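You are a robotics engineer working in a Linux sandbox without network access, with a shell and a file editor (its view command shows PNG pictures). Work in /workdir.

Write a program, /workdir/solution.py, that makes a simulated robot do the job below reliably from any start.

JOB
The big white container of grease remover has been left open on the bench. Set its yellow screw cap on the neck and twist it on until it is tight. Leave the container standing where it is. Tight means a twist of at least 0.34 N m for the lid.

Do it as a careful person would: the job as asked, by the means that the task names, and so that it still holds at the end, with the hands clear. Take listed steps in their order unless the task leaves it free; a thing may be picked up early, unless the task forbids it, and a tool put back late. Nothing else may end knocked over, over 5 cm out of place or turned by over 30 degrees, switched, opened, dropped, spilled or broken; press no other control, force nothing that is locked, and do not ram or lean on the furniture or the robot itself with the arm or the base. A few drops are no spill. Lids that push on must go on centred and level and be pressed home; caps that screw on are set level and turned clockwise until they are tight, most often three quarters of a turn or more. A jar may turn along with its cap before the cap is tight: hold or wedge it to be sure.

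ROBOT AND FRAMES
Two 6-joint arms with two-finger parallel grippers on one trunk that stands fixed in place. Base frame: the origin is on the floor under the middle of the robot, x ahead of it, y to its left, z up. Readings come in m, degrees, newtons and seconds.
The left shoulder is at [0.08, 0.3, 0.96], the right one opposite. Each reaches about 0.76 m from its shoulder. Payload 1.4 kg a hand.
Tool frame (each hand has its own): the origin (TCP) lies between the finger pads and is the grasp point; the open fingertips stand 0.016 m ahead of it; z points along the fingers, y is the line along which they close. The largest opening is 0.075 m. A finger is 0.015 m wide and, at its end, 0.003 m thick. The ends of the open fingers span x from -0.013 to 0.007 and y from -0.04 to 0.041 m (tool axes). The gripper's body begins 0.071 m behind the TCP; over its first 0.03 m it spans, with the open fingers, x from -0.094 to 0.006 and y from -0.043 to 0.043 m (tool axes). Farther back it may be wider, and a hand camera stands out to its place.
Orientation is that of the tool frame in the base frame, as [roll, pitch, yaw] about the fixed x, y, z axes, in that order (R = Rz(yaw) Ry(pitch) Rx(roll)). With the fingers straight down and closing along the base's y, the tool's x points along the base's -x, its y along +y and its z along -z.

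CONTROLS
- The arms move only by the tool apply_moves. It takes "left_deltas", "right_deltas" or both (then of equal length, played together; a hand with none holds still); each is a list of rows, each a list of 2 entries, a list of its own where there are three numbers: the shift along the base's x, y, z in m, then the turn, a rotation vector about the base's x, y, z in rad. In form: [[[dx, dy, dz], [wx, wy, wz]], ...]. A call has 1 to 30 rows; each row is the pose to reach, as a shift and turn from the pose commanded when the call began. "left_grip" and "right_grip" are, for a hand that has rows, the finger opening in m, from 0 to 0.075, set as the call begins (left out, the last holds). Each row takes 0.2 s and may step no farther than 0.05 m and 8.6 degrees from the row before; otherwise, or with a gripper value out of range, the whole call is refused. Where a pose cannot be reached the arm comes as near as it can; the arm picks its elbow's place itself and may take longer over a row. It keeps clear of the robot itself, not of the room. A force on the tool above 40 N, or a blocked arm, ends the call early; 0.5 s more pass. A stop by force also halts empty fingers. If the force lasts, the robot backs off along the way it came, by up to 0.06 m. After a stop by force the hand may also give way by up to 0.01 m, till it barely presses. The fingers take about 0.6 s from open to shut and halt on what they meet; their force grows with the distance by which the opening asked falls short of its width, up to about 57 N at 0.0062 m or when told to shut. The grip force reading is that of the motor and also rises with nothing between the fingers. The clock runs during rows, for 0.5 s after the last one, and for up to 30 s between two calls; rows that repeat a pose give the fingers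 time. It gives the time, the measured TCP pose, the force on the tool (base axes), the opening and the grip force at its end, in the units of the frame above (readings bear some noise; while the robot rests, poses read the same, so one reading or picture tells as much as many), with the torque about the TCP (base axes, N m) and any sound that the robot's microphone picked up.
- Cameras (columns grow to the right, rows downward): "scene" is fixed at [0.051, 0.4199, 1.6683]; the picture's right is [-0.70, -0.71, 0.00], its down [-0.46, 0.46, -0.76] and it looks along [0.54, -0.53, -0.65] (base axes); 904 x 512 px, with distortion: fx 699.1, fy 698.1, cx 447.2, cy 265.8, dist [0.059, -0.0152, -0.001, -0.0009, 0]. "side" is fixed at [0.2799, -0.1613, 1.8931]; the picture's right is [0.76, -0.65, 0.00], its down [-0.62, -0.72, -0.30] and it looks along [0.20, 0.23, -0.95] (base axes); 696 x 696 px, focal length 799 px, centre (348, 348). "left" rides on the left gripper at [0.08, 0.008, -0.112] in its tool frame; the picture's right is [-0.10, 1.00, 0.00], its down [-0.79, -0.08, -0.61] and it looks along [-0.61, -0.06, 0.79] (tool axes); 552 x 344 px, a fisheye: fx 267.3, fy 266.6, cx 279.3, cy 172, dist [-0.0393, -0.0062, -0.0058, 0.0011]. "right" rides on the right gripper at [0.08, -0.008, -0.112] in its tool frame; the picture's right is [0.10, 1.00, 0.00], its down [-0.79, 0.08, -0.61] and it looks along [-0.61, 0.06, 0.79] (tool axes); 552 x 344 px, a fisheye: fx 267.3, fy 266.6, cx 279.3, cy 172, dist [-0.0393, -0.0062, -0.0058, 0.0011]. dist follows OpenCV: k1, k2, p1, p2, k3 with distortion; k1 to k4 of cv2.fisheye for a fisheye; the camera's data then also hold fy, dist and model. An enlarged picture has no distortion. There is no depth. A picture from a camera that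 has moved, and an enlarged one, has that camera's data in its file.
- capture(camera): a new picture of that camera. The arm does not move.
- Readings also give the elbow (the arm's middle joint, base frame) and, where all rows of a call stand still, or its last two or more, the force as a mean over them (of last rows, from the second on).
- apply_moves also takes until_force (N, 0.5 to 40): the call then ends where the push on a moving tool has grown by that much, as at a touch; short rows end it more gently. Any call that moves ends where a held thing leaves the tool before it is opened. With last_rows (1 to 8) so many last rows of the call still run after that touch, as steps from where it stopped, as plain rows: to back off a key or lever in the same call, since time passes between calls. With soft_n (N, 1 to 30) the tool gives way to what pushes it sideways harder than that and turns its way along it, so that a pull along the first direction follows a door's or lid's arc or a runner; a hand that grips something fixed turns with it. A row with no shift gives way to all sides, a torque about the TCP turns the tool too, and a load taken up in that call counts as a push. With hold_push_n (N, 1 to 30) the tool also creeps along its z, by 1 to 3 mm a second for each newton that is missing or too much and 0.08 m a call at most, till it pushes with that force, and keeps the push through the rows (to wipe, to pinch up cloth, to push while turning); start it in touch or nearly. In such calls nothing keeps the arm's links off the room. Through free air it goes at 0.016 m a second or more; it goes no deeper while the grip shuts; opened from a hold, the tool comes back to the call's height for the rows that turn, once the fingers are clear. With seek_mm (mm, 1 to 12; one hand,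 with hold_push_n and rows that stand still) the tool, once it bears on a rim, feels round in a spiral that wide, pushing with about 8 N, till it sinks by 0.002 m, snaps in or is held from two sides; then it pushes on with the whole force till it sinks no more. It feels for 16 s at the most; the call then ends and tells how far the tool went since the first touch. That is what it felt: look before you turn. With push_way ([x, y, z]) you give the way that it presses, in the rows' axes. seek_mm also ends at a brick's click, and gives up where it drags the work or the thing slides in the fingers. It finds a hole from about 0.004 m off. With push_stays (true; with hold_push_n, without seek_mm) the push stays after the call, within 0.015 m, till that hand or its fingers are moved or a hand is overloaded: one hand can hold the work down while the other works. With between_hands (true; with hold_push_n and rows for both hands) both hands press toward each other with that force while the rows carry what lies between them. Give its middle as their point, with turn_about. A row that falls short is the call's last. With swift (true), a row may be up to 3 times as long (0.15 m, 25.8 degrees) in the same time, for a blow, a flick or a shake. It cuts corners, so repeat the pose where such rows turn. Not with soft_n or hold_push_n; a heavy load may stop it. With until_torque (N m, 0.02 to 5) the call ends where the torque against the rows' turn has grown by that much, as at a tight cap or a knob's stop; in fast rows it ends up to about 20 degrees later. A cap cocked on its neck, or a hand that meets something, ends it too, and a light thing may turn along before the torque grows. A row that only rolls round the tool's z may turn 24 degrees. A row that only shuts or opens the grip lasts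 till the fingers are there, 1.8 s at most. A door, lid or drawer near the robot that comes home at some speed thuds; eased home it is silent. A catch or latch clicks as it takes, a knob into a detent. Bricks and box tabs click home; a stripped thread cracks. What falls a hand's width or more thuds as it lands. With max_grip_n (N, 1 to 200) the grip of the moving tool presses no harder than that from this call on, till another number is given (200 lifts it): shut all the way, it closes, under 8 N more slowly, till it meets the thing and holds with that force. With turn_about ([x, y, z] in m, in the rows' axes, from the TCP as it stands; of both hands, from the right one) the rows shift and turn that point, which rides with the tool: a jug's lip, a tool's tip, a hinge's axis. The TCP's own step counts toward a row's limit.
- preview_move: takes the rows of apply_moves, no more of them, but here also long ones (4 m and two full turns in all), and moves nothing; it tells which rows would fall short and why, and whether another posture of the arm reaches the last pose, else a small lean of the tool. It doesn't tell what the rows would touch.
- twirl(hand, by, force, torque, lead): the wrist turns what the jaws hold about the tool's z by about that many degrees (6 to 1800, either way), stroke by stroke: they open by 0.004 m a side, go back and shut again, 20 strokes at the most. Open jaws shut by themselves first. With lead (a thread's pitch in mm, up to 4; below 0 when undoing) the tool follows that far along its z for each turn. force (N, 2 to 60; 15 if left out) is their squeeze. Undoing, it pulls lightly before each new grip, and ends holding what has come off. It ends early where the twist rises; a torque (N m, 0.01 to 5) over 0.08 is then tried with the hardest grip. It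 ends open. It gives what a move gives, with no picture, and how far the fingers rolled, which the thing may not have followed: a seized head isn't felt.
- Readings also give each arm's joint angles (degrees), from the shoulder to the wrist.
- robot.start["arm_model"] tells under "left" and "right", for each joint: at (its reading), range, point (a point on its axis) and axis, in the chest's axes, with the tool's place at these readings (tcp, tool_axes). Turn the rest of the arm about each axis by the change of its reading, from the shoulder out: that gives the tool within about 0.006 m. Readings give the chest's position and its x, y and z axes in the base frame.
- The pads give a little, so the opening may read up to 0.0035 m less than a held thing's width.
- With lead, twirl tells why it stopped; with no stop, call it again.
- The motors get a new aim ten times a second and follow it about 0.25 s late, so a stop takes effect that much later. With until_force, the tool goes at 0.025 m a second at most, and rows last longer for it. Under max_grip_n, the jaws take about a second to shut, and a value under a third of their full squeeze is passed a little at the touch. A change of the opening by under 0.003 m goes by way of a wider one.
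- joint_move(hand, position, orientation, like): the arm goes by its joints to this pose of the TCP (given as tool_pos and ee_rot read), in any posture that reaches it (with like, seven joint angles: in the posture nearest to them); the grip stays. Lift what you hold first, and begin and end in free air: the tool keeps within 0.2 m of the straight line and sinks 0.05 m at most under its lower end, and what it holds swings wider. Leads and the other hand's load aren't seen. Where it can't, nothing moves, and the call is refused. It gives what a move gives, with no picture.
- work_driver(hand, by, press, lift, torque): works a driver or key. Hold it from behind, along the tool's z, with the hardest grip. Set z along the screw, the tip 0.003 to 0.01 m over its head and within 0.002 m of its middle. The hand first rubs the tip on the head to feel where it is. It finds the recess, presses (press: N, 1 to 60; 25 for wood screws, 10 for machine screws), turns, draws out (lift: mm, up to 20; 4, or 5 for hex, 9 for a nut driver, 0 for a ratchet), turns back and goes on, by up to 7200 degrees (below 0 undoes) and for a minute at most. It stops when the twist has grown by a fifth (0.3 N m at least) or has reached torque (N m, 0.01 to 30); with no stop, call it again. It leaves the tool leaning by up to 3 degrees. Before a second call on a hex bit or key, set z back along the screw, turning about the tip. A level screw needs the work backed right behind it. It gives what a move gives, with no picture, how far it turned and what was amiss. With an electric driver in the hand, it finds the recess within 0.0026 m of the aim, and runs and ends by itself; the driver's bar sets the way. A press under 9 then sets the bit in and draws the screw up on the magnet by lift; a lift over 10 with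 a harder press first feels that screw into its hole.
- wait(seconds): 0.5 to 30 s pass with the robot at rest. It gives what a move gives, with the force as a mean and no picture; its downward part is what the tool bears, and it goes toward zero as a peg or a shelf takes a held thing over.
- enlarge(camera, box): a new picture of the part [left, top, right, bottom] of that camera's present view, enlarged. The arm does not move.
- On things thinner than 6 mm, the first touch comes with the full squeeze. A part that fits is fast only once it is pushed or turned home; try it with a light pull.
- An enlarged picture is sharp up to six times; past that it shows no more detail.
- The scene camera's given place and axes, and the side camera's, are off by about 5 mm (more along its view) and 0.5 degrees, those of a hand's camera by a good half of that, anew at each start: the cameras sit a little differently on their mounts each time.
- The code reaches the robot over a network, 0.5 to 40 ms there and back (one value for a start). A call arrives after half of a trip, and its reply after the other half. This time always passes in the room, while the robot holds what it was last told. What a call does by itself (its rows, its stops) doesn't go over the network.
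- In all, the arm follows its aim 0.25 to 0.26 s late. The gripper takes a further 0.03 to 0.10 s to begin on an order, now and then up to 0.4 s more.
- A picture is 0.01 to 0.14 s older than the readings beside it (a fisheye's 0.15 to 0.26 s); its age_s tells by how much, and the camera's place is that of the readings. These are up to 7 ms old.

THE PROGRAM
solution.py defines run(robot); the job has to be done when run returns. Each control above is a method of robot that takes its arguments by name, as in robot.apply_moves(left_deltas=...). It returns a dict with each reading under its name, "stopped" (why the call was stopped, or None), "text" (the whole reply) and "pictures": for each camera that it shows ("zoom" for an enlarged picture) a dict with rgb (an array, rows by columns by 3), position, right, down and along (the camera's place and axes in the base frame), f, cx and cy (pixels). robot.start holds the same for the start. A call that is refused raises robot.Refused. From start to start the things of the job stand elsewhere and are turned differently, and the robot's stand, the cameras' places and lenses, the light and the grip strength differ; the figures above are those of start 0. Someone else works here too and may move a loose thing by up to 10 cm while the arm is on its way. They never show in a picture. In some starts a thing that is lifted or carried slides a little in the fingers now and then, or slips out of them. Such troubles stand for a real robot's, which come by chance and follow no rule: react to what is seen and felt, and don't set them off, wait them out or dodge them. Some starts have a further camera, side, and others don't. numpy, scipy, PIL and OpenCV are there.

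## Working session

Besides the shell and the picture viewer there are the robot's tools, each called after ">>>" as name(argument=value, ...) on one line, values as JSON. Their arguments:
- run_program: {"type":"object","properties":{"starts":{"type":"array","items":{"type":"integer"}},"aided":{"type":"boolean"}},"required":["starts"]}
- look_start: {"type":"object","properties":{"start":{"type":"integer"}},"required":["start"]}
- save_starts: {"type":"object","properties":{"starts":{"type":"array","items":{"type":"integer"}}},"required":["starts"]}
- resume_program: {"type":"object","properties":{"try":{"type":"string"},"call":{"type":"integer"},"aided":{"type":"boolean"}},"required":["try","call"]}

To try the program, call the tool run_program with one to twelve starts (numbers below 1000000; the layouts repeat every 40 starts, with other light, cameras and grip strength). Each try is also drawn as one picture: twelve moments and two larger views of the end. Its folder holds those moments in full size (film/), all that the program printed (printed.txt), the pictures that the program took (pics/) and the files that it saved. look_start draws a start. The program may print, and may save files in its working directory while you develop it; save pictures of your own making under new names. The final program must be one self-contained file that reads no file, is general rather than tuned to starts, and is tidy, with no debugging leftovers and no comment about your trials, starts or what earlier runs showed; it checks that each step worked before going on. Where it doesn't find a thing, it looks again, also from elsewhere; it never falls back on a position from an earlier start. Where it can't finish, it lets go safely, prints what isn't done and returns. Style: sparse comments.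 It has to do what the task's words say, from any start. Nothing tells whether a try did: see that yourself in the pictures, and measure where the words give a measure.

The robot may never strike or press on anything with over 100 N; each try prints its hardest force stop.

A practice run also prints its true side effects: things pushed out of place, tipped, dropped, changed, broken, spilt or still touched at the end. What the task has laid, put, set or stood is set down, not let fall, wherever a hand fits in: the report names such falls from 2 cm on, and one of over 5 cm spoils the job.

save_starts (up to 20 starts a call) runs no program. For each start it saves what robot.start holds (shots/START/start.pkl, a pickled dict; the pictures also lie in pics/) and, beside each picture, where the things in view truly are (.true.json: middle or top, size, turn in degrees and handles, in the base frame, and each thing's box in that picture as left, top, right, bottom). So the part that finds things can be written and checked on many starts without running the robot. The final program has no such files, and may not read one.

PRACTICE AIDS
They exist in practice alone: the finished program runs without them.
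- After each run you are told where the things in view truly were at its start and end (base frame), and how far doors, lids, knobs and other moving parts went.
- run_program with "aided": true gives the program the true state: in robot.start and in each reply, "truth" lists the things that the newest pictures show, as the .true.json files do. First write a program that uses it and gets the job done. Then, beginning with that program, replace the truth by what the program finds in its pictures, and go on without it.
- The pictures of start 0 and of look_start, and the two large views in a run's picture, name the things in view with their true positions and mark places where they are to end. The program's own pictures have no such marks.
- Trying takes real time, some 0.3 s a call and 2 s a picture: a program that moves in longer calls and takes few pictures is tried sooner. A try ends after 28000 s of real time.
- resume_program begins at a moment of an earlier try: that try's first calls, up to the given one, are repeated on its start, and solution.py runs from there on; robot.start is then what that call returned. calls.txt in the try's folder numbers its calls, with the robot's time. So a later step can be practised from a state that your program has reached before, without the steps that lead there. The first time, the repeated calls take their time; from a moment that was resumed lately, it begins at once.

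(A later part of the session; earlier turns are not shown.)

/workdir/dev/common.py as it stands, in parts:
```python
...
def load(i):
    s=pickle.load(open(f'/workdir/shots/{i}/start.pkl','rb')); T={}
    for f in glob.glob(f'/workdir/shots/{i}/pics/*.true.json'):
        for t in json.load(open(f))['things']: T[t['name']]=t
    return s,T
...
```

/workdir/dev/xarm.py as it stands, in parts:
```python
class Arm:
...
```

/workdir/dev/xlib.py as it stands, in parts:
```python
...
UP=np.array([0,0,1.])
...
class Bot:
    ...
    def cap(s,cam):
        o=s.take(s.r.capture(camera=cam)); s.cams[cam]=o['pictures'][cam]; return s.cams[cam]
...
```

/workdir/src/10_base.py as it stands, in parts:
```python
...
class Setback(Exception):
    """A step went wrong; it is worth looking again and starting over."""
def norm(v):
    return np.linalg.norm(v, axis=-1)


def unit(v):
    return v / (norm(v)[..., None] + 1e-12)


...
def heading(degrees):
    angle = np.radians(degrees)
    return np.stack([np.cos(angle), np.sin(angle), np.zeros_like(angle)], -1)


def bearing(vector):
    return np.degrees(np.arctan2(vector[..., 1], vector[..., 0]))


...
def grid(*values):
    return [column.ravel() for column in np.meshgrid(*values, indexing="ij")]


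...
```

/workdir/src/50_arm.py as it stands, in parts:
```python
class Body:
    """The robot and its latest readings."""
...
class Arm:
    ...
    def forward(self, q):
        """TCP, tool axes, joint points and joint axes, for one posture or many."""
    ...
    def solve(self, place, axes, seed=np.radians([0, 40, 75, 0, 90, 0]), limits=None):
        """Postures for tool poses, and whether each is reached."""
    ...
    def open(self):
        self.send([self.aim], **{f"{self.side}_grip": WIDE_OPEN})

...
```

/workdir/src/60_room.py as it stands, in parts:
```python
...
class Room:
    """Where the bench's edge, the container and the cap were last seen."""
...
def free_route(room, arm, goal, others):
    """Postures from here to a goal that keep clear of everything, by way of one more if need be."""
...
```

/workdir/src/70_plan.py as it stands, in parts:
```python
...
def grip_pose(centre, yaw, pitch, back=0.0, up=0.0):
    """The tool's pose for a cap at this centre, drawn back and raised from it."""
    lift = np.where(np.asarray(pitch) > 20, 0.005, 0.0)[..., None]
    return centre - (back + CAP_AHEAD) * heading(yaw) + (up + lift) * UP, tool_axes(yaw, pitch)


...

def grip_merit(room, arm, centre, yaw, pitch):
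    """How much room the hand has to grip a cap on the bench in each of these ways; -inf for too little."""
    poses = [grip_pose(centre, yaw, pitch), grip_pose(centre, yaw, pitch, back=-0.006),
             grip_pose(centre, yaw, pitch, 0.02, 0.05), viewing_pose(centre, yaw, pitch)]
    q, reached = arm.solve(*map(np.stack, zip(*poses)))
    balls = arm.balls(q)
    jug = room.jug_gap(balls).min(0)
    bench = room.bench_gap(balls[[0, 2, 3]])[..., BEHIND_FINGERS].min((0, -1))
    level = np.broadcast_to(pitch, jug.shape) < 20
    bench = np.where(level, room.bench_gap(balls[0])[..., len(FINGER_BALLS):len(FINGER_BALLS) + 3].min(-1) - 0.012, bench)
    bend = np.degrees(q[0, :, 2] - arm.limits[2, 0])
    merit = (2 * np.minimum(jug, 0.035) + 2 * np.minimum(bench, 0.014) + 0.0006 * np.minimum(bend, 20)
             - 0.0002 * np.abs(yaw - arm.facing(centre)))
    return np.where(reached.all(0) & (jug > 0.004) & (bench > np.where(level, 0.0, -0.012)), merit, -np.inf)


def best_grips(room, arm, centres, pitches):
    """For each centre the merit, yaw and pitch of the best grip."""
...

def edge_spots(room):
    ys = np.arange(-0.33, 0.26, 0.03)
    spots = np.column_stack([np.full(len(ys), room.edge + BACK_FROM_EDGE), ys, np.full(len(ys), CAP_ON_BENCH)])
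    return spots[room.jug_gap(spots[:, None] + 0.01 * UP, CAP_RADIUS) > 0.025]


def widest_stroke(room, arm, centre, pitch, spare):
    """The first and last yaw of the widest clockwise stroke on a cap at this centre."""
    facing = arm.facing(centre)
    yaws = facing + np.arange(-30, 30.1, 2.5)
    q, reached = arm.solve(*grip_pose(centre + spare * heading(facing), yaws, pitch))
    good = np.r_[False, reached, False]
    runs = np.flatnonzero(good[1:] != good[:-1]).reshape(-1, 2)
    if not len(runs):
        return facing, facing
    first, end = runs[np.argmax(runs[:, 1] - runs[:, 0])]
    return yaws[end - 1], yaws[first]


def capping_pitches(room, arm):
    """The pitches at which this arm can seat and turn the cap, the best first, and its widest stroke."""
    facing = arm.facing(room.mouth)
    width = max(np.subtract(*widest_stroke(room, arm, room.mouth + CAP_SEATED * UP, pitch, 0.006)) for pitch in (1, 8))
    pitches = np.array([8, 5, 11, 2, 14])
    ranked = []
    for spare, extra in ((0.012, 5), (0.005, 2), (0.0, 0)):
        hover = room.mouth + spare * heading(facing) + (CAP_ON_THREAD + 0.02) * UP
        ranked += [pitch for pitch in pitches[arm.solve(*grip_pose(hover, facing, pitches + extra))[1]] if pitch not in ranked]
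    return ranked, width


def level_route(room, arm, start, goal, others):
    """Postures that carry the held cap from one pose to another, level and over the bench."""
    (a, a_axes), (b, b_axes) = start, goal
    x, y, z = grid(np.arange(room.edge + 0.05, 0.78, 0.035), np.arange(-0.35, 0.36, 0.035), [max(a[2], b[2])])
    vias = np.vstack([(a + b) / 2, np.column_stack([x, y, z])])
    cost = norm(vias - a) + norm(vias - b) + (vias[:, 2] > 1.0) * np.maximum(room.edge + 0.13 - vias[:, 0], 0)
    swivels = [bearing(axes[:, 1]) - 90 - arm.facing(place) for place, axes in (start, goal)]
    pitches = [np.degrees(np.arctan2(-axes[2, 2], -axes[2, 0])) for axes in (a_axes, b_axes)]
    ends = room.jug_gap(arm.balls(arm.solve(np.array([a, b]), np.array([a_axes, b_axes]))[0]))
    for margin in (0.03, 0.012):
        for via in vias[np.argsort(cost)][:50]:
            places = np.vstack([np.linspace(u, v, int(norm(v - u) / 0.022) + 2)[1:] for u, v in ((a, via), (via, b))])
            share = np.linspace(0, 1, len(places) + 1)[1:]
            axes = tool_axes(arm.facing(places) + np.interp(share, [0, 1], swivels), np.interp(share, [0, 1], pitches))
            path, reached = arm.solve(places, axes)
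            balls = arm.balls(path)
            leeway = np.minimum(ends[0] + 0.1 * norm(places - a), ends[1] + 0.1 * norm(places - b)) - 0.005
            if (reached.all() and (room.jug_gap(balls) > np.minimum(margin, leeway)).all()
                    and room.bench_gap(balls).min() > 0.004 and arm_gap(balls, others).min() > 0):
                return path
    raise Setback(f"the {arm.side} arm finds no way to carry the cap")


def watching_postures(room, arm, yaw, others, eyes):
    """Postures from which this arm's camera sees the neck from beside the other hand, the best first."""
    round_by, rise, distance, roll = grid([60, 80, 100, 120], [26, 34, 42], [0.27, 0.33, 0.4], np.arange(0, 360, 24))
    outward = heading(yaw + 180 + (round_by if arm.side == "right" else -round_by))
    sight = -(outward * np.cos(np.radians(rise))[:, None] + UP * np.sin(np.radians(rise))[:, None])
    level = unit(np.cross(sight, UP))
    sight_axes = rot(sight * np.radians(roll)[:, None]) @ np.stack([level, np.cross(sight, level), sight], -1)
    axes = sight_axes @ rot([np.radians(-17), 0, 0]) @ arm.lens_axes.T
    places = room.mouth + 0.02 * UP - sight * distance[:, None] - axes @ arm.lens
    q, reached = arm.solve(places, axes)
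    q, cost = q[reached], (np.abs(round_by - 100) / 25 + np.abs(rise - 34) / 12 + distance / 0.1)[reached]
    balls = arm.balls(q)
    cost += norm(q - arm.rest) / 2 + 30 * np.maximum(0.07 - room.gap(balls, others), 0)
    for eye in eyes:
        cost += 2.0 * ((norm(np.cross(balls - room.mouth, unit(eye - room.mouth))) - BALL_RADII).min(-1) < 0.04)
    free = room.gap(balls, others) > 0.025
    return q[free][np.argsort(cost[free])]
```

```bash
cd /workdir; cat dev/V.py dev/common.py dev/t9.py dev/obs0.py; cat solution.py | head -150
```

```text
import glob, pickle, json, time, sys
for _f in sorted(glob.glob('/workdir/src/*.py')): exec(compile(open(_f).read(),_f,'exec'))
from common import load, loadpic
np.set_printoptions(precision=4,suppress=True,linewidth=200)
def crop(view,P,r,draws,S=400):
    u,v=view.project(P); h=r/view.pixel_size(P); k=S/(2*h)
    im=cv2.warpAffine(view.rgb,np.array([[k,0,-k*(u-h)],[0,k,-k*(v-h)]]),(S,S),flags=cv2.INTER_CUBIC)
    for pts,col in draws:
        for p in (pts-[u-h,v-h])*k: cv2.circle(im,(int(round(p[0])),int(round(p[1]))),1,col,-1)
    return im
def cap_pts(view,c,a):
    h=view.project(c+CAP_PROFILE[:,None,:1]*circle(a,64)+CAP_PROFILE[:,None,1:]*a).reshape(-1,2)
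    return cv2.convexHull(h.astype(np.float32))[:,0]
def save(ims,cols,f='/workdir/dev/v.png'):
    ims=list(ims)+[np.zeros_like(ims[0])]*(-len(ims)%cols)
    cv2.imwrite(f,np.vstack([np.hstack(ims[k:k+cols]) for k in range(0,len(ims),cols)])[:,:,::-1])
import pickle, json, glob, numpy as np, cv2
def load(i):
    s=pickle.load(open(f'/workdir/shots/{i}/start.pkl','rb')); T={}
    for f in glob.glob(f'/workdir/shots/{i}/pics/*.true.json'):
        for t in json.load(open(f))['things']: T[t['name']]=t
    return s,T
def loadpic(f):
    c={k:(np.array(v) if isinstance(v,list) else v) for k,v in json.load(open(f[:-4]+'.json')).items()}
    c['rgb']=cv2.imread(f)[:,:,::-1].copy(); return c
def project(c,P):
    d=np.asarray(P,float)-c['position']; x,y,z=d@c['right'],d@c['down'],d@c['along']
    k=c.get('dist')
    if c.get('model')=='fisheye':
        r=np.hypot(x,y)+1e-12; t=np.arctan2(r,z); s=t*(1+k[0]*t**2+k[1]*t**4+k[2]*t**6+k[3]*t**8)/r; x,y=x*s,y*s
    else:
        x,y=x/z,y/z
        if k is not None:
            r=x*x+y*y; s=1+k[0]*r+k[1]*r*r+k[4]*r**3
            x,y=x*s+2*k[2]*x*y+k[3]*(r+2*x*x),y*s+k[2]*(r+2*y*y)+2*k[3]*x*y
    return np.stack([c['cx']+c['f']*x,c['cy']+c.get('fy',c['f'])*y],-1)
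def ortho(c,z,x0,x1,y0,y1,res):
    X,Y=np.meshgrid(np.arange(x1,x0,-res),np.arange(y1,y0,-res),indexing='ij')
    uv=project(c,np.stack([X,Y,np.full_like(X,z)],-1)).astype(np.float32)
    return cv2.remap(c['rgb'],uv[...,0],uv[...,1],cv2.INTER_LINEAR)
from V import *
class R: pass
Body.dev=lambda *a:None
for i in map(int,sys.argv[1:]) if len(sys.argv)>1 else range(40):
    s,T=load(i); r=R(); r.start=s; b=Body(r); A={k:Arm(b,k) for k in ('left','right')}; t=time.time()
    room=Room(); d=T.get('tool drawer'); room.edge=d['handles'][0][0]+.023 if d else .58; j=T['grease remover container']
    room.mouth=np.r_[j['centre'][:2],MOUTH_Z]; room.yaw=j['yaw']; room.cap=np.array(T['lid']['centre'])
    o=f'{i:2d}'; P={k:capping_pitches(room,a) for k,a in A.items()}; o+=' '+str({k:([int(x) for x in p],float(round(w))) for k,(p,w) in P.items()})
    k=max(P,key=lambda k:P[k][1]); a=A[k]; ph=P[k][0][0]; other=A['left' if k=='right' else 'right']
    m,y,_=best_grips(room,a,room.cap[None],[ph]); o+=f' direct {m[0]:.3f}'
    for kk,aa in A.items():
        m,y,p=best_grips(room,aa,room.cap[None],[55,50,45,40,35,31]); o+=f' {kk[0]} {m[0]:.3f} {y[0]-aa.facing(room.cap):.0f} {p[0]}'
    S=edge_spots(room); m,y,_=best_grips(room,a,S,[ph]); n=(m-.05*norm(S-room.cap)).argmax(); o+=f' spot {S[n,1]:.2f} {m[n]:.3f} {y[n]:.0f}'
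    try:
        path=level_route(room,a,grip_pose(S[n],y[n],ph,up=.11),grip_pose(room.mouth,a.facing(room.mouth),ph,up=.07),other.balls(other.rest)); o+=f' route {len(path)}'
        W=watching_postures(room,other,a.facing(room.mouth),a.balls(path[::3]),[s['pictures']['side']['position']]); o+=f' watch {len(W)} {np.degrees(W[0]).round()}'
        o+=f' {len(free_route(room,other,W[0],a.balls(a.rest)))}'
    except (Setback,IndexError) as e: o+=' '+str(e)
    print(o,round(time.time()-t,1))
from kin import *
import time
np.set_printoptions(precision=3,suppress=True,linewidth=200)
s=pickle.load(open('/workdir/shots/14/start.pkl','rb'))
def fkv(A,Q):
    n=len(Q); R=np.tile(np.eye(3),(n,1,1)); t=np.zeros((n,3)); P=[]
    for i in range(6):
        P.append(R@A.p[i]+t); Ri=Rot.from_rotvec(np.outer(Q[:,i]-A.q0[i],A.a[i])).as_matrix()
        t=t+np.einsum('nij,nj->ni',R,A.p[i]-Ri@A.p[i]); R=R@Ri
    return R@A.t+t,R@A.R,np.stack(P,1)
rng=np.random.default_rng(0)
for h,n in (('left',[.611,.083,1.083]),('right',[.611,.083,1.083]),('right',[.754,.102,1.083]),('right',[.688,.312,1.083]),('left',[.656,-.075,1.083])):
    A=Arm(s['arm_model'][h]); c=s['pictures'][h]; p0,R0,_,_=A.fk(A.q0)
    cp=R0.T@(c['position']-p0); cR=R0.T@np.c_[c['right'],c['down'],c['along']]
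    lo=np.radians([-70,-50,22,-84,8,-114]); hi=np.radians([70,70,150,84,172,114])
    Q=rng.uniform(lo,hi,(400000,6)); p,R,P=fkv(A,Q); C=p+R@cp
    d=np.einsum('nji,nj->ni',R@cR,n-C); D=np.linalg.norm(d,axis=1)
    ax=np.degrees(np.arctan2(d[:,0],d[:,2])); ay=np.degrees(np.arctan2(d[:,1],d[:,2]))
    el=np.degrees(np.arcsin((C[:,2]-n[2])/D)); other=np.array([.06,.3 if h=='right' else -.3]); a=np.arctan2(*(n[:2]-other)[::-1])
    az=np.abs(np.degrees(np.arctan2(*(n-C).T[1::-1])-a))
    ok=(abs(ax)<30)&(ay>-28)&(ay<-12)&(np.linalg.norm(p-n,axis=1)>.17)&(p[:,2]>1.1)
    print(h,n,ok.sum())
    for e0 in (15,25,35,45):
        m=ok&(el>e0)
        if m.any(): k=np.flatnonzero(m)[np.argmax(az[m]-50*D[m])]; print('  el>',e0,'az',az[k].round(),'D',D[k].round(2),'el',el[k].round(),C[k],p[k],np.degrees(Q[k]).round(1).tolist())
import numpy as np, cv2, pickle
from scipy.spatial.transform import Rotation as Rot
np.set_printoptions(precision=4, suppress=True, linewidth=200)
UP=np.array([0,0,1.])
def rot(v): return Rot.from_rotvec(v).as_matrix()
def rv(R): return Rot.from_matrix(R).as_rotvec()
def tool(yaw,phi):
    y,p=np.radians(yaw),np.radians(phi)
    z=np.array([np.cos(y)*np.cos(p),np.sin(y)*np.cos(p),-np.sin(p)]); Y=np.array([-np.sin(y),np.cos(y),0])
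    return np.c_[np.cross(Y,z),Y,z]
def angles(R):
    return np.degrees([np.arctan2(-R[0,1],R[1,1]), np.arctan2(-R[2,2],-R[2,0]), np.arcsin(R[2,1])]).round(1)
def project(c,P):
    d=np.asarray(P,float)-c['position']; x,y,z=d@c['right'],d@c['down'],d@c['along']
    k=c.get('dist')
    if c.get('model')=='fisheye':
        r=np.hypot(x,y)+1e-12; t=np.arctan2(r,z); s=t*(1+k[0]*t**2+k[1]*t**4+k[2]*t**6+k[3]*t**8)/r; x,y=x*s,y*s
    else:
        x,y=x/z,y/z
        if k is not None:
            r=x*x+y*y; s=1+k[0]*r+k[1]*r*r+k[4]*r**3
            x,y=x*s+2*k[2]*x*y+k[3]*(r+2*x*x),y*s+k[2]*(r+2*y*y)+2*k[3]*x*y
    return np.stack([c['cx']+c['f']*x,c['cy']+c.get('fy',c['f'])*y],-1)
class Bot:
    def __init__(s,robot):
        s.r=robot; s.o=robot.start; s.cams=dict(robot.start.get('pictures',{})); s.T={}; s.take(robot.start)
    def take(s,o):
        if 'left_tool_pos' in o: s.o=o
        for t in o.get('truth',[]) or []: s.T[t['name'].split()[0]]=t
        return o
    def pose(s,h): return np.array(s.o[h+'_tool_pos']),Rot.from_euler('xyz',s.o[h+'_ee_rot'],degrees=True).as_matrix()
    def rows(s,h,poses,step=.03,turn=7):
        p0,R0=s.pose(h); p,R=p0,R0; out=[]
        for q,Q in poses:
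            w=rv(Q@R.T); n=max(1,int(np.ceil(max(np.linalg.norm(q-p)/step,np.degrees(np.linalg.norm(w))/turn))))
            out+=[[(p+(q-p)*k/n-p0).tolist(),rv(rot(w*k/n)@R@R0.T).tolist()] for k in range(1,n+1)]
            p,R=q,Q
        return out
    def go(s,h,poses,grip=None,step=.03,turn=7,**kw):
        if grip is not None: kw[h+'_grip']=grip
        return s.take(s.r.apply_moves(**{h+'_deltas':s.rows(h,poses,step,turn)},**kw))
    def rel(s,h,rows,grip=None,**kw):
        if grip is not None: kw[h+'_grip']=grip
        return s.take(s.r.apply_moves(**{h+'_deltas':[[list(map(float,a)),list(map(float,b))] for a,b in rows]},**kw))
    def grip(s,h,w,n=1,**kw): return s.rel(h,[([0,0,0],[0,0,0])]*n,grip=w,**kw)
    def say(s,h,tag,p=None):
        q,R=s.pose(h); o=s.o; l=s.T.get('lid',{}); c=s.T.get('grease',{})
        ex={k:v for k,v in o.items() if not k.startswith(('left','right','chest','time','text','truth','pictures','arm_model')) and v}
        print(f"{tag} p={q} ypr={angles(R)}"+(f" e={((q-p)*1e3).round(1)}" if p is not None else '')+f" F={o[h+'_contact_force']} Mz={o[h+'_moment'][2]} w={o[h+'_grip_width']} g={o[h+'_gripper_force']} lid={l.get('centre')} y{l.get('yaw')} t{l.get('tilt')} jug={c.get('centre',[])[:2]} y{c.get('yaw')} t{c.get('tilt')}".replace(', ',' '), ex or '')
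    def cap(s,cam):
        o=s.take(s.r.capture(camera=cam)); s.cams[cam]=o['pictures'][cam]; return s.cams[cam]
    def zoom(s,cam,P,r):
        c=s.cams[cam]; u,v=project(c,P); h=r*c['f']/np.linalg.norm(P-c['position']); H,W=c['rgb'].shape[:2]
        return s.take(s.r.enlarge(camera=cam,box=[max(0,int(u-h)),max(0,int(v-h)),min(W,int(u+h)),min(H,int(v+h))]))['pictures']['zoom']
class Arm:
    def __init__(s, m, chest=(0,0,.96)):
        k=[0,1,3,4,5,6]
        s.q0=np.radians(np.array(m['at'])[k]); s.lim=np.radians(np.array(m['range'])[k])
        s.p=np.array(m['point'])[k]+chest; s.a=np.array(m['axis'])[k]; s.a/=np.linalg.norm(s.a,axis=1)[:,None]
        s.t=np.array(m['tcp'])+chest; s.R=np.array(m['tool_axes']).T
    def fk(s,q):
        R=np.eye(3); t=np.zeros(3); P=[]; A=[]
        for i in range(6):
            P.append(R@s.p[i]+t); A.append(R@s.a[i])
            Ri=rot(s.a[i]*(q[i]-s.q0[i])); t=t+R@(s.p[i]-Ri@s.p[i]); R=R@Ri
        return R@s.t+t,R@s.R,np.array(P),np.array(A)
    def ik(s,p,R,q=None):
        q=s.q0.copy() if q is None else q.copy()
        lim=s.lim.copy(); lim[2,0]=np.radians(16)
        for it in range(80):
            t,Rt,P,A=s.fk(q)
            e=np.r_[p-t,.2*Rot.from_matrix(R@Rt.T).as_rotvec()]
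            if np.linalg.norm(e)<1e-5: break
            J=np.vstack([np.cross(A,t-P).T,.2*A.T])
            dq=np.linalg.solve(J.T@J+1e-4*np.eye(6),J.T@e); dq*=min(1,.3/np.abs(dq).max())
            q=np.clip(q+dq,lim[:,0],lim[:,1])
        return q,np.linalg.norm(e)
K6=[0,1,3,4,5,6]
class Hand(Arm):
    def __init__(s,b,h,model,aim=None):
        Arm.__init__(s,model); s.b=b; s.h=h
        s.aim=s.q.copy() if aim is None else np.array(aim)
    @property
    def q(s): return np.radians(np.array(s.b.o[s.h+'_joint angles'])[K6])
    def lag(s,q):
        r=np.hypot(*(s.fk(q)[0]-s.p[1])[:2])
        return np.radians([.17,.15+1.03*r,.46,.28,.26,.26])
    def send(s,aims,grip=None,**kw):
        p0,R0,_,_=s.fk(s.aim); prev=s.aim; rows=[]
        for c in aims:
            pa,Ra,_,_=s.fk(prev); p,R,_,_=s.fk(c)
            n=int(max(np.linalg.norm(p-pa)/.042,np.linalg.norm(rv(R@Ra.T))/np.radians(7.5)))+1
            rows+=[prev+(c-prev)*k/n for k in range(1,n+1)]; prev=c
        while rows:
            part,rows=rows[:30],rows[30:]; p0,R0,_,_=s.fk(s.aim)
            o=s.b.rel(s.h,[(p-p0,rv(R@R0.T)) for p,R,_,_ in map(s.fk,part)],grip=grip,**kw); s.aim=part[-1]; grip=None
            if o['stopped']: print('STOP',o['stopped']); s.aim=s.q; break
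        return o
    def track(s,qs,grip=None,**kw):
        prev=s.ik(*s.b.pose(s.h),s.q)[0]; c=s.aim; aims=[]; bias=np.radians([0,.1,.08,.03,0,0])
        for q in qs:
            lag=s.lag(q); d=np.clip((q-prev)/np.radians(.12),-1,1)
            c=q-bias+lag*d+(1-abs(d))*np.clip(c+bias-q,-lag,lag); aims.append(c); prev=q
        return s.send(aims,grip,**kw)
    def path(s,poses,step=.025,turn=6):
        p,R=s.b.pose(s.h); q=s.q; out=[]
        for P,Q in poses:
            w=rv(Q@R.T); n=max(1,int(np.ceil(max(np.linalg.norm(P-p)/step,np.degrees(np.linalg.norm(w))/turn))))
            for k in range(1,n+1):
                q,e=s.ik(p+(P-p)*k/n,rot(w*k/n)@R,q); out.append(q)
                if e>.002: print('short',e)
            p,R=P,Q
        return out
    def go(s,poses,step=.025,turn=6,settle=0,**kw):
        o=s.track(s.path(poses,step,turn),**kw)
        for k in range(settle):
            if np.linalg.norm(s.b.pose(s.h)[0]-poses[-1][0])<.0012: break
            o=s.track(s.path(poses[-1:]))
        return o
    def push(s,d,n=1,**kw):
        p,R,_,_=s.fk(s.aim)
        return s.send([s.ik(p+np.array(d)*k/n,R,s.aim)[0] for k in range(1,n+1)],**kw)
    def grip(s,w,**kw): return s.send([s.aim],grip=w,**kw)
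    def goq(s,q,**kw):
        q0=s.q; n=int(np.abs(q-q0).max()/np.radians(5))+1
        return s.track([q0+(q-q0)*k/n for k in range(1,n+1)],**kw)
MODEL={'left': {'at': [0.25, 26.74, 0.0, 93.23, 59.56, 90.25, -0.29], 'range': [[-148.0, 173.0], [-88.0, 118.0], [0.0, 0.0], [2.0, 175.0], [-88.0, 88.0], [2.0, 178.0], [-118.0, 118.0]], 'point': [[0.06, 0.3, -0.0409], [0.08, 0.2999, 0.0], [0.08, 0.2999, 0.0], [0.1988, 0.2994, 0.2358], [0.441, 0.2983, 0.1654], [0.4811, 0.2981, 0.0917], [0.4419, 0.2985, 0.0561]], 'axis': [[0.0, 0.0, -1.0], [0.0044, 1.0, 0.0], [0.0, 0.0, 0.0], [0.0044, 1.0, 0.0], [0.0044, 1.0, 0.0], [1.0, -0.0044, 0.0082], [-0.0082, -0.0044, 1.0]], 'slides': [False, False, False, False, False, False, False], 'tcp': [0.399, 0.2995, -0.0753], 'tool_axes': [[-0.9999, 0.0096, -0.0082], [0.0095, 0.9999, 0.0045], [0.0082, 0.0044, -1.0]]}, 'right': {'at': [0.27, 26.8, 0.0, 93.44, 60.55, 89.65, -0.25], 'range': [[-148.0, 173.0], [-88.0, 118.0], [0.0, 0.0], [2.0, 175.0], [-88.0, 88.0], [2.0, 178.0], [-118.0, 118.0]], 'point': [[0.06, -0.3, -0.0409], [0.08, -0.2999, 0.0], [0.08, -0.2999, 0.0], [0.199, -0.2993, 0.2356], [0.4409, -0.2982, 0.1641], [0.4794, -0.298, 0.0895], [0.4394, -0.298, 0.0548]], 'axis': [[0.0, 0.0, 1.0], [-0.0047, 1.0, 0.0], [0.0, 0.0, 0.0], [-0.0047, 1.0, 0.0], [-0.0047, 1.0, 0.0], [-0.9999, -0.0047, 0.0138], [-0.0139, 0.006, -0.9999]], 'slides': [False, False, False, False, False, False, False], 'tcp': [0.3936, -0.2976, -0.0756], 'tool_axes': [[-0.9999, -0.0092, 0.0138], [-0.0091, 0.9999, 0.0061], [-0.0139, 0.006, -0.9999]]}}
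def run(robot):
    b=Bot(robot); h='right'; H=Hand(b,h,MODEL[h],[0.46853812132145733,0.8155444240048698,0.8774737069650609,0.05098278785150532,0.999671937199903,-0.09389267196811978])
    b.cap('side'); yaw=34.8+25
    def ori(ph,ro): 
        R=tool(yaw,ph); return rot(R[:,2]*np.radians(ro))@R
    p=b.pose(h)[0]+.004*UP; H.go([(p,ori(9,5))],settle=1)
    off=b.pose(h)[1].T@(b.T['lid']['centre']-b.pose(h)[0])
    f=tool(yaw,0)[:,2]; l=tool(yaw,0)[:,1]
    for tilt,ex,ey,er in [(6,0,0,0),(6,0,3,0),(6,0,-3,0),(6,3,0,0),(6,-3,0,0),(6,2,2,3),(6,-2,-2,3),(6,2,-2,-3),(6,-2,2,-3),(6,0,5,0),(6,0,-5,0),(9,0,4,0),(9,0,-4,0),(3,0,2,0),(3,0,-2,0)]:
        n=np.array(b.T['grease']['centre']); n[2]=1.094; c=n+f*ex*1e-3+l*ey*1e-3
        def at(x,z,t=tilt): R=ori(9+t,5+er); return c+f*x*1e-3+UP*z*1e-3-R@off,R
        def st(): L=b.T['lid']; d=(L['centre']-n)*1e3; return f"({d@f:.0f},{d@l:.0f},{d[2]:.0f} t{L['tilt']} j{b.T['grease']['tilt']})"
        H.go([at(4.5,9)],settle=1); s=st()
        H.go([at(4.5,3),at(4.5,-3)]); s+=st()
        H.go([at(3,-4),at(1.5,-5),at(0,-6),at(-1.5,-7),at(-3,-8)]); s+=st()
        H.go([at(-3,-10,tilt/2),at(-2,-12,0),at(0,-16,0)]); s+=st()
        print(tilt,ex,ey,er,s,b.T['grease']['centre'][:2],b.T['lid']['yaw'],b.o.get('heard'))
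        H.go([at(0,-8,0),at(0,0,0),at(0,12,0)]); print('    up',st())
```

```bash
cd /workdir; cat dev/xlib.py | head -120; cat dev/e10.py; cat dev/m14.py | head -30; ls runs runs/015_start14; cat shots/14/pics/*side*.true.json | head -60
```

```text
import numpy as np, cv2, pickle
from scipy.spatial.transform import Rotation as Rot
np.set_printoptions(precision=4, suppress=True, linewidth=200)
UP=np.array([0,0,1.])
def rot(v): return Rot.from_rotvec(v).as_matrix()
def rv(R): return Rot.from_matrix(R).as_rotvec()
def tool(yaw,phi):
    y,p=np.radians(yaw),np.radians(phi)
    z=np.array([np.cos(y)*np.cos(p),np.sin(y)*np.cos(p),-np.sin(p)]); Y=np.array([-np.sin(y),np.cos(y),0])
    return np.c_[np.cross(Y,z),Y,z]
def angles(R):
    return np.degrees([np.arctan2(-R[0,1],R[1,1]), np.arctan2(-R[2,2],-R[2,0]), np.arcsin(R[2,1])]).round(1)
def project(c,P):
    d=np.asarray(P,float)-c['position']; x,y,z=d@c['right'],d@c['down'],d@c['along']
    k=c.get('dist')
    if c.get('model')=='fisheye':
        r=np.hypot(x,y)+1e-12; t=np.arctan2(r,z); s=t*(1+k[0]*t**2+k[1]*t**4+k[2]*t**6+k[3]*t**8)/r; x,y=x*s,y*s
    else:
        x,y=x/z,y/z
        if k is not None:
            r=x*x+y*y; s=1+k[0]*r+k[1]*r*r+k[4]*r**3
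            x,y=x*s+2*k[2]*x*y+k[3]*(r+2*x*x),y*s+k[2]*(r+2*y*y)+2*k[3]*x*y
    return np.stack([c['cx']+c['f']*x,c['cy']+c.get('fy',c['f'])*y],-1)
class Bot:
    def __init__(s,robot):
        s.r=robot; s.o=robot.start; s.cams=dict(robot.start.get('pictures',{})); s.T={}; s.take(robot.start)
    def take(s,o):
        if 'left_tool_pos' in o: s.o=o
        for t in o.get('truth',[]) or []: s.T[t['name'].split()[0]]=t
        return o
    def pose(s,h): return np.array(s.o[h+'_tool_pos']),Rot.from_euler('xyz',s.o[h+'_ee_rot'],degrees=True).as_matrix()
    def rows(s,h,poses,step=.03,turn=7):
        p0,R0=s.pose(h); p,R=p0,R0; out=[]
        for q,Q in poses:
            w=rv(Q@R.T); n=max(1,int(np.ceil(max(np.linalg.norm(q-p)/step,np.degrees(np.linalg.norm(w))/turn))))
            out+=[[(p+(q-p)*k/n-p0).tolist(),rv(rot(w*k/n)@R@R0.T).tolist()] for k in range(1,n+1)]
            p,R=q,Q
        return out
    def go(s,h,poses,grip=None,step=.03,turn=7,**kw):
        if grip is not None: kw[h+'_grip']=grip
        return s.take(s.r.apply_moves(**{h+'_deltas':s.rows(h,poses,step,turn)},**kw))
    def rel(s,h,rows,grip=None,**kw):
        if grip is not None: kw[h+'_grip']=grip
        return s.take(s.r.apply_moves(**{h+'_deltas':[[list(map(float,a)),list(map(float,b))] for a,b in rows]},**kw))
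    def grip(s,h,w,n=1,**kw): return s.rel(h,[([0,0,0],[0,0,0])]*n,grip=w,**kw)
    def say(s,h,tag,p=None):
        q,R=s.pose(h); o=s.o; l=s.T.get('lid',{}); c=s.T.get('grease',{})
        ex={k:v for k,v in o.items() if not k.startswith(('left','right','chest','time','text','truth','pictures','arm_model')) and v}
        print(f"{tag} p={q} ypr={angles(R)}"+(f" e={((q-p)*1e3).round(1)}" if p is not None else '')+f" F={o[h+'_contact_force']} Mz={o[h+'_moment'][2]} w={o[h+'_grip_width']} g={o[h+'_gripper_force']} lid={l.get('centre')} y{l.get('yaw')} t{l.get('tilt')} jug={c.get('centre',[])[:2]} y{c.get('yaw')} t{c.get('tilt')}".replace(', ',' '), ex or '')
    def cap(s,cam):
        o=s.take(s.r.capture(camera=cam)); s.cams[cam]=o['pictures'][cam]; return s.cams[cam]
    def zoom(s,cam,P,r):
        c=s.cams[cam]; u,v=project(c,P); h=r*c['f']/np.linalg.norm(P-c['position']); H,W=c['rgb'].shape[:2]
        return s.take(s.r.enlarge(camera=cam,box=[max(0,int(u-h)),max(0,int(v-h)),min(W,int(u+h)),min(H,int(v+h))]))['pictures']['zoom']
def run(robot):
    b=Bot(robot); h='right'; H=Hand(b,h,MODEL[h],[0.46853812132145733,0.8155444240048698,0.8774737069650609,0.05098278785150532,0.999671937199903,-0.09389267196811978])
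    b.cap('side'); yaw=34.8+25
    def ori(ph,ro): 
        R=tool(yaw,ph); return rot(R[:,2]*np.radians(ro))@R
    p=b.pose(h)[0]+.004*UP; H.go([(p,ori(9,5))],settle=1)
    off=b.pose(h)[1].T@(b.T['lid']['centre']-b.pose(h)[0])
    f=tool(yaw,0)[:,2]; l=tool(yaw,0)[:,1]
    for tilt,ex,ey,er in [(6,0,0,0),(6,0,3,0),(6,0,-3,0),(6,3,0,0),(6,-3,0,0),(6,2,2,3),(6,-2,-2,3),(6,2,-2,-3),(6,-2,2,-3),(6,0,5,0),(6,0,-5,0),(9,0,4,0),(9,0,-4,0),(3,0,2,0),(3,0,-2,0)]:
        n=np.array(b.T['grease']['centre']); n[2]=1.094; c=n+f*ex*1e-3+l*ey*1e-3
        def at(x,z,t=tilt): R=ori(9+t,5+er); return c+f*x*1e-3+UP*z*1e-3-R@off,R
        def st(): L=b.T['lid']; d=(L['centre']-n)*1e3; return f"({d@f:.0f},{d@l:.0f},{d[2]:.0f} t{L['tilt']} j{b.T['grease']['tilt']})"
        H.go([at(4.5,9)],settle=1); s=st()
        H.go([at(4.5,3),at(4.5,-3)]); s+=st()
        H.go([at(3,-4),at(1.5,-5),at(0,-6),at(-1.5,-7),at(-3,-8)]); s+=st()
        H.go([at(-3,-10,tilt/2),at(-2,-12,0),at(0,-16,0)]); s+=st()
        print(tilt,ex,ey,er,s,b.T['grease']['centre'][:2],b.T['lid']['yaw'],b.o.get('heard'))
        H.go([at(0,-8,0),at(0,0,0),at(0,12,0)]); print('    up',st())
MODEL={'left': {'at': [0.25, 26.74, 0.0, 93.23, 59.56, 90.25, -0.29], 'range': [[-148.0, 173.0], [-88.0, 118.0], [0.0, 0.0], [2.0, 175.0], [-88.0, 88.0], [2.0, 178.0], [-118.0, 118.0]], 'point': [[0.06, 0.3, -0.0409], [0.08, 0.2999, 0.0], [0.08, 0.2999, 0.0], [0.1988, 0.2994, 0.2358], [0.441, 0.2983, 0.1654], [0.4811, 0.2981, 0.0917], [0.4419, 0.2985, 0.0561]], 'axis': [[0.0, 0.0, -1.0], [0.0044, 1.0, 0.0], [0.0, 0.0, 0.0], [0.0044, 1.0, 0.0], [0.0044, 1.0, 0.0], [1.0, -0.0044, 0.0082], [-0.0082, -0.0044, 1.0]], 'slides': [False, False, False, False, False, False, False], 'tcp': [0.399, 0.2995, -0.0753], 'tool_axes': [[-0.9999, 0.0096, -0.0082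], [0.0095, 0.9999, 0.0045], [0.0082, 0.0044, -1.0]]}, 'right': {'at': [0.27, 26.8, 0.0, 93.44, 60.55, 89.65, -0.25], 'range': [[-148.0, 173.0], [-88.0, 118.0], [0.0, 0.0], [2.0, 175.0], [-88.0, 88.0], [2.0, 178.0], [-118.0, 118.0]], 'point': [[0.06, -0.3, -0.0409], [0.08, -0.2999, 0.0], [0.08, -0.2999, 0.0], [0.199, -0.2993, 0.2356], [0.4409, -0.2982, 0.1641], [0.4794, -0.298, 0.0895], [0.4394, -0.298, 0.0548]], 'axis': [[0.0, 0.0, 1.0], [-0.0047, 1.0, 0.0], [0.0, 0.0, 0.0], [-0.0047, 1.0, 0.0], [-0.0047, 1.0, 0.0], [-0.9999, -0.0047, 0.0138], [-0.0139, 0.006, -0.9999]], 'slides': [False, False, False, False, False, False, False], 'tcp': [0.3936, -0.2976, -0.0756], 'tool_axes': [[-0.9999, -0.0092, 0.0138], [-0.0091, 0.9999, 0.0061], [-0.0139, 0.006, -0.9999]]}}
runs:
003_start0
004_start14
005_start14
005_start43
006_start14
006_start43
007_start14
008_start14
010_start14
011_start14
012_start14
013_start14
014_start14
015_start14

runs/015_start14:
calls.txt
film
film.png
pics
printed.txt
solution.py
{"time_s": 0.0, "things": [{"name": "grease remover container", "centre": [0.611, 0.083, 0.941], "size": [0.185, 0.128, 0.283], "yaw": -128.0, "tilt": 0, "foot_top_z": [0.8, 1.083], "handles": [[0.564, 0.022, 0.982]], "box": [269, 202, 398, 376]}, {"name": "lid", "centre": [0.54, -0.09, 0.811], "size": [0.048, 0.048, 0.022], "yaw": -90.0, "tilt": 0, "foot_top_z": [0.8, 0.822], "box": [411, 374, 443, 407]}, {"name": "tool drawer", "centre": [0.653, -0.13, 0.687], "handles": [[0.457, -0.13, 0.705]], "moves": "slides", "axis": [-1.0, 0.0, 0.0], "now": 0.0, "shut_open": [0.0, 0.36], "box": [299, 396, 512, 478]}]}
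```

View /workdir/start0/pics/000_scene.png

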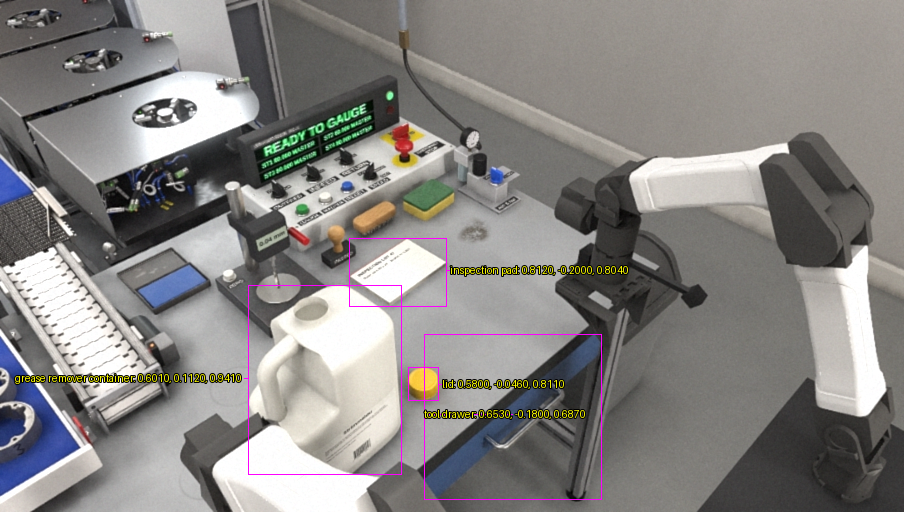

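```bash
cd /workdir; python - <<'EOF'
s=open('src/70_plan.py').read()
i=s.index('def watching_postures')
s=s[:i]+'''def sight_gap(balls, eye, point):
    """How far the balls keep from the cone of sight between an eye and a cap at this point."""
    line = (point - eye)[..., None, :]
    share = np.clip(((balls - eye[..., None, :]) * line).sum(-1) / norm(line)**2, 0, 1)
    gaps = norm(balls - eye[..., None, :] - share[..., None] * line) - BALL_RADII - 0.035 * share
    return np.where(share * norm(line) > 0.04, gaps, 1.0).min(-1)


def watching_postures(room, arm, yaw, others, eyes):
    """Postures from which this arm's camera sees the neck from beside the other hand, the best first."""
    low, high = arm.limits.T
    toward = arm.solve(*grip_pose(room.mouth - 0.2 * heading(arm.facing(room.mouth)), arm.facing(room.mouth), 10))[0][0]
    low, high = np.r_[toward - 0.9, -0.6, 0.5, low[3:] + 0.03], np.r_[toward + 0.9, 1.1, 2.2, high[3:] - 0.03]
    q = np.random.default_rng(0).uniform(low, high, (200000, 6))
    places, axes = arm.forward(q)[:2]
    lens, target = places + axes @ arm.lens, room.mouth + 0.02 * UP
    sight = unit(target - lens)
    across, down, ahead = (np.einsum("ni,nij->nj", sight, axes) @ arm.lens_axes).T
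    rise = np.degrees(np.arcsin(-sight[:, 2]))
    round_by = np.abs((bearing(sight) - yaw + 180) % 360 - 180)
    cost = (np.abs(round_by - 100) / 25 + np.abs(rise - 34) / 10 + norm(target - lens) / 0.1
            + norm(q - arm.rest) / 2 + np.abs(across))
    usable = (ahead > 0) & (np.abs(across) < 0.6) & (down > -0.44) & (down < 0.2) & (rise > 20) & (rise < 55) & (round_by > 35)
    best = np.flatnonzero(usable)[np.argsort(cost[usable])[:1500]]
    q, cost, balls = q[best], cost[best], arm.balls(q[best])
    gap = room.gap(balls, others)
    cost += 40 * np.maximum(0.07 - gap, 0) + sum(2.0 * (sight_gap(balls, eye, target) < 0.01) for eye in eyes)
    free = (gap > 0.03) & (sight_gap(balls, lens[best], target) > 0.005)
    return q[free][np.argsort(cost[free])]
'''
s=s.replace('''def edge_spots(room):''','''def edge_spots(room):
    """Free places for the cap along the bench's edge."""''')
s=s.replace('''def widest_stroke(room, arm,''','''def staging_plan(room, arms, capper, pitch):
    """Which arm sets the cap down where, for the capping hand: arm, pitch, yaw, spot, yaw at the spot."""
    spots = edge_spots(room)
    worth = 2 * best_grips(room, capper, spots, [pitch])[0] - 0.05 * norm(spots - room.cap)
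    plans = []
    for arm in arms:
        for tilt in (55, 47, 40, 35, 31):
            merit, yaws, _ = best_grips(room, arm, np.vstack([room.cap, spots]), [tilt])
            total = 2 * merit[0] + merit[1:] + worth
            k = total.argmax()
            plans.append((total[k], arm, tilt, yaws[0], spots[k], yaws[k + 1]))
    total, *plan = max(plans, key=lambda plan: plan[0])
    if total == -np.inf:
        raise Setback("the hands have no room to grip the cap")
    return plan


def widest_stroke(room, arm,''')
i=s.index('def capping_pitches'); j=s.index('def level_route')
s=s[:i]+'''def capping_plan(room, arm):
    """How well this arm can seat and turn the cap, and the pitch that suits it best."""
    facing = arm.facing(room.mouth)
    width = max(np.subtract(*widest_stroke(arm, room.mouth + CAP_SEATED * UP, pitch, 0.006)) for pitch in (1, 8))
    pitch, spare = grid([2, 5, 8, 11, 14], np.arange(0, 0.041, 0.004))
    hover = room.mouth + spare[:, None] * heading(facing) + (CAP_ON_THREAD + 0.012) * UP
    reached = arm.solve(*grip_pose(hover, facing, pitch + np.array([[-4], [4]])))[1].all(0)
    worth = np.where(reached, 500 * spare - np.abs(pitch - 8), -20 - pitch)
    return width + worth.max(), pitch[worth.argmax()]


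'''+s[j:]
s=s.replace('def widest_stroke(room, arm,','def widest_stroke(arm,')
s=s.replace('''def grip_merit(''','''def standoff_pose(mouth, yaw, pitch):
    """Where the held cap waits, short of the neck and above it."""
    return grip_pose(mouth, yaw, pitch, 0.06, CAP_ON_THREAD + 0.025)


def grip_merit(''')
open('src/70_plan.py','w').write(s)
EOF
cat > dev/t9.py <<'EOF'
from V import *
class R: pass
Body.dev=lambda *a:None
for i in map(int,sys.argv[1:]) if len(sys.argv)>1 else range(40):
    s,T=load(i); r=R(); r.start=s; b=Body(r); A={k:Arm(b,k) for k in ('left','right')}; t=time.time()
    room=Room(); d=T.get('tool drawer'); room.edge=d['handles'][0][0]+.023 if d else .58; j=T['grease remover container']
    room.mouth=np.r_[j['centre'][:2],MOUTH_Z]; room.yaw=j['yaw']; room.cap=np.array(T['lid']['centre'])
    o=f'{i:2d}'; P={k:capping_plan(room,a) for k,a in A.items()}; o+=' '+' '.join(f'{k[0]}:{w:.0f}/{p}' for k,(w,p) in P.items())
    k=max(P,key=lambda k:P[k][0]); a=A[k]; ph=P[k][1]; other=A['left' if k=='right' else 'right']
    m,y,_=best_grips(room,a,room.cap[None],[ph]); o+=f' direct {m[0]:.3f}'
    try:
        aa,tilt,y0,spot,y1=staging_plan(room,A.values(),a,ph); o+=f' {aa.side[0]} p{tilt} {y0-aa.facing(room.cap):.0f} {room.cap[1]:.2f}->{spot[1]:.2f}'
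        oo=A['left' if aa.side=='right' else 'right']
        o+=f' r{len(level_route(room,aa,grip_pose(room.cap,y0,tilt,up=.03),grip_pose(spot,y1,tilt,up=.03),oo.balls(oo.rest)))}'
        m,y,_=best_grips(room,a,spot[None],[ph]); o+=f' m{m[0]:.3f}'
        path=level_route(room,a,grip_pose(spot,y[0],ph,up=.11),standoff_pose(room.mouth,a.facing(room.mouth),ph),other.balls(other.rest)); o+=f' route {len(path)}'
        W=watching_postures(room,other,a.facing(room.mouth),a.balls(path[::3]),[s['pictures'][c]['position'] for c in ('side','scene')]); 
        p,Rr=other.forward(W[0])[:2]; L=p+Rr@other.lens; v=room.mouth+.02*UP-L
        o+=f' watch {len(W)} D{norm(v):.2f} el{np.degrees(np.arcsin(-unit(v)[2])):.0f} az{bearing(v)-a.facing(room.mouth):.0f} gap{room.gap(other.balls(W[0]),a.balls(path[::3])):.3f}'
        o+=f' {len(free_route(room,other,W[0],a.balls(a.rest)))}'
    except (Setback,IndexError) as e: o+=' '+str(e)
    print(o,round(time.time()-t,1),flush=True)
EOF
cd dev; python t9.py
```

```text
 0 l:80/8 r:74/2 direct 0.046 r p47 40 -0.05->-0.06 r4 m0.107 route 17 watch 567 D0.38 el31 az105 gap0.081 21 1.3
 1 l:80/8 r:-22/2 direct 0.043 l p47 48 0.13->0.12 r4 m0.110 route 14 watch 778 D0.39 el30 az90 gap0.071 25 1.6
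 2 l:78/8 r:-22/2 direct 0.108 r p55 0 -0.14->-0.15 r2 m0.107 route 18 watch 755 D0.37 el34 az90 gap0.058 22 1.8
 3 l:80/8 r:-22/2 direct 0.078 l p55 0 0.05->0.12 r4 m0.110 route 14 watch 813 D0.49 el34 az72 gap0.061 24 1.7
 4 l:62/2 r:-22/2 direct -inf r p47 0 -0.09->-0.06 r4 m0.091 route 16 watch 878 D0.37 el33 az97 gap0.091 23 1.8
 5 l:44/2 r:-22/2 direct -inf r p40 -16 0.03->0.12 r6 m0.095 route 12 watch 912 D0.29 el29 az96 gap0.078 26 1.6
 6 l:80/8 r:44/2 direct -inf r p47 0 -0.09->-0.06 r6 m0.107 route 16 watch 747 D0.31 el32 az109 gap0.075 22 1.5
 7 l:80/8 r:80/8 direct 0.070 r p40 0 -0.18->-0.18 r2 m0.105 route 17 watch 457 D0.42 el34 az100 gap0.077 21 1.6
 8 l:80/8 r:68/2 direct -inf r p40 0 -0.09->-0.06 r8 m0.107 route 17 watch 664 D0.39 el27 az88 gap0.080 24 1.5
 9 l:77/5 r:80/8 direct 0.082 r p55 0 -0.24->-0.24 r4 m0.110 route 15 watch 817 D0.23 el23 az-99 gap0.068 19 1.2
10 l:80/8 r:-22/2 direct 0.077 l p40 0 -0.02->-0.00 r4 m0.108 route 16 watch 786 D0.36 el34 az101 gap0.083 23 1.6
11 l:80/8 r:-22/2 direct 0.078 l p47 0 0.06->0.06 r4 m0.108 route 18 watch 685 D0.39 el27 az104 gap0.074 24 1.6
12 l:64/2 r:80/8 direct 0.083 r p47 0 -0.28->-0.27 r4 m0.110 route 14 watch 843 D0.26 el36 az-105 gap0.073 24 1.7
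13 l:80/8 r:80/8 direct -inf r p55 0 -0.20->-0.21 r4 m0.105 route 19 watch 480 D0.39 el30 az100 gap0.071 26 1.8
14 l:80/8 r:77/5 direct 0.105 l p55 0 -0.09->-0.09 r2 m0.105 route 17 watch 549 D0.42 el31 az101 gap0.074 22 1.7
15 l:74/2 r:66/2 direct -inf r p47 16 -0.15->-0.15 r4 m0.090 route 15 watch 747 D0.35 el32 az88 gap0.066 22 1.7
16 l:80/8 r:23/2 direct -inf r p47 0 -0.09->-0.09 r4 m0.107 route 18 watch 701 D0.39 el33 az99 gap0.086 21 1.5
17 l:80/8 r:80/8 direct -inf r p47 48 -0.19->-0.21 r4 m0.105 route 17 watch 522 D0.38 el36 az96 gap0.073 22 1.8
18 l:51/2 r:-22/2 direct -inf r p47 0 -0.09->-0.06 r4 m0.091 route 15 watch 891 D0.31 el33 az91 gap0.073 24 1.9
19 l:72/2 r:60/2 direct -inf r p47 0 -0.21->-0.15 r4 m0.087 route 16 watch 741 D0.40 el32 az113 gap0.109 22 1.8
20 l:68/2 r:-22/2 direct -inf r p35 0 -0.14->-0.06 r8 m0.091 route 15 watch 857 D0.28 el36 az101 gap0.074 24 2.1
21 l:75/5 r:80/8 direct 0.083 r p55 0 -0.30->-0.30 r4 m0.110 route 16 watch 833 D0.31 el29 az-98 gap0.078 22 1.5
22 l:70/2 r:-22/2 direct -inf r p55 0 -0.08->-0.06 r4 m0.091 route 16 watch 855 D0.45 el29 az97 gap0.101 22 2.0
23 l:68/2 r:-22/2 direct -inf r p35 0 -0.09->-0.06 r8 m0.091 route 16 watch 856 D0.30 el27 az100 gap0.075 23 1.8
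24 l:80/8 r:74/2 direct -inf r p47 48 0.01->-0.06 r4 m0.107 route 18 watch 625 D0.37 el31 az100 gap0.067 22 1.8
25 l:80/8 r:44/2 direct 0.078 r p55 0 0.03->0.03 r2 m0.107 route 19 watch 616 D0.39 el33 az101 gap0.071 22 1.6
26 l:80/8 r:-22/2 direct 0.078 l p47 0 0.01->0.09 r6 m0.110 route 14 watch 795 D0.38 el32 az94 gap0.074 24 1.7
27 l:80/8 r:-22/2 direct 0.077 l p55 0 0.00->0.03 r4 m0.108 route 17 watch 720 D0.36 el34 az104 gap0.066 25 1.7
28 l:51/2 r:-22/2 direct -inf r p40 0 -0.07->-0.09 r4 m0.091 route 15 watch 854 D0.50 el35 az86 gap0.095 23 1.8
29 l:80/8 r:60/2 direct -inf r p40 0 -0.14->-0.15 r6 m0.107 route 18 watch 672 D0.41 el34 az103 gap0.088 23 1.8
30 l:80/8 r:-22/2 direct 0.078 l p47 0 0.01->-0.00 r4 m0.108 route 19 watch 738 D0.39 el35 az97 gap0.062 25 1.7
31 l:80/8 r:-22/2 direct 0.107 l p55 0 -0.09->-0.06 r2 m0.107 route 15 watch 802 D0.24 el35 az106 gap0.051 23 1.6
32 l:75/5 r:-22/2 direct -inf r p55 0 -0.08->-0.03 r4 m0.104 route 14 watch 841 D0.33 el29 az98 gap0.082 22 1.6
33 l:80/8 r:74/2 direct -inf r p47 0 -0.14->-0.12 r6 m0.106 route 18 watch 607 D0.41 el27 az98 gap0.082 24 1.6
34 l:80/8 r:53/2 direct -inf r p40 0 -0.09->-0.09 r2 m0.107 route 16 watch 668 D0.42 el34 az103 gap0.086 23 1.8
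35 l:70/2 r:-22/2 direct -inf r p55 0 -0.18->-0.15 r4 m0.090 route 16 watch 800 D0.32 el30 az101 gap0.084 22 1.6
36 l:80/8 r:-22/2 direct 0.079 l p55 0 0.08->0.09 r4 m0.110 route 15 watch 758 D0.41 el29 az84 gap0.070 25 1.7
37 l:80/8 r:-22/2 direct 0.078 l p47 0 0.03->0.03 r4 m0.108 route 16 watch 770 D0.36 el33 az100 gap0.065 24 1.6
38 l:66/2 r:-22/2 direct -inf r p55 0 -0.09->-0.06 r4 m0.091 route 16 watch 855 D0.38 el32 az94 gap0.088 23 1.9
39 l:80/8 r:75/5 direct -inf r p55 0 -0.14->-0.15 r6 m0.105 route 18 watch 597 D0.37 el32 az100 gap0.067 22 1.5
```

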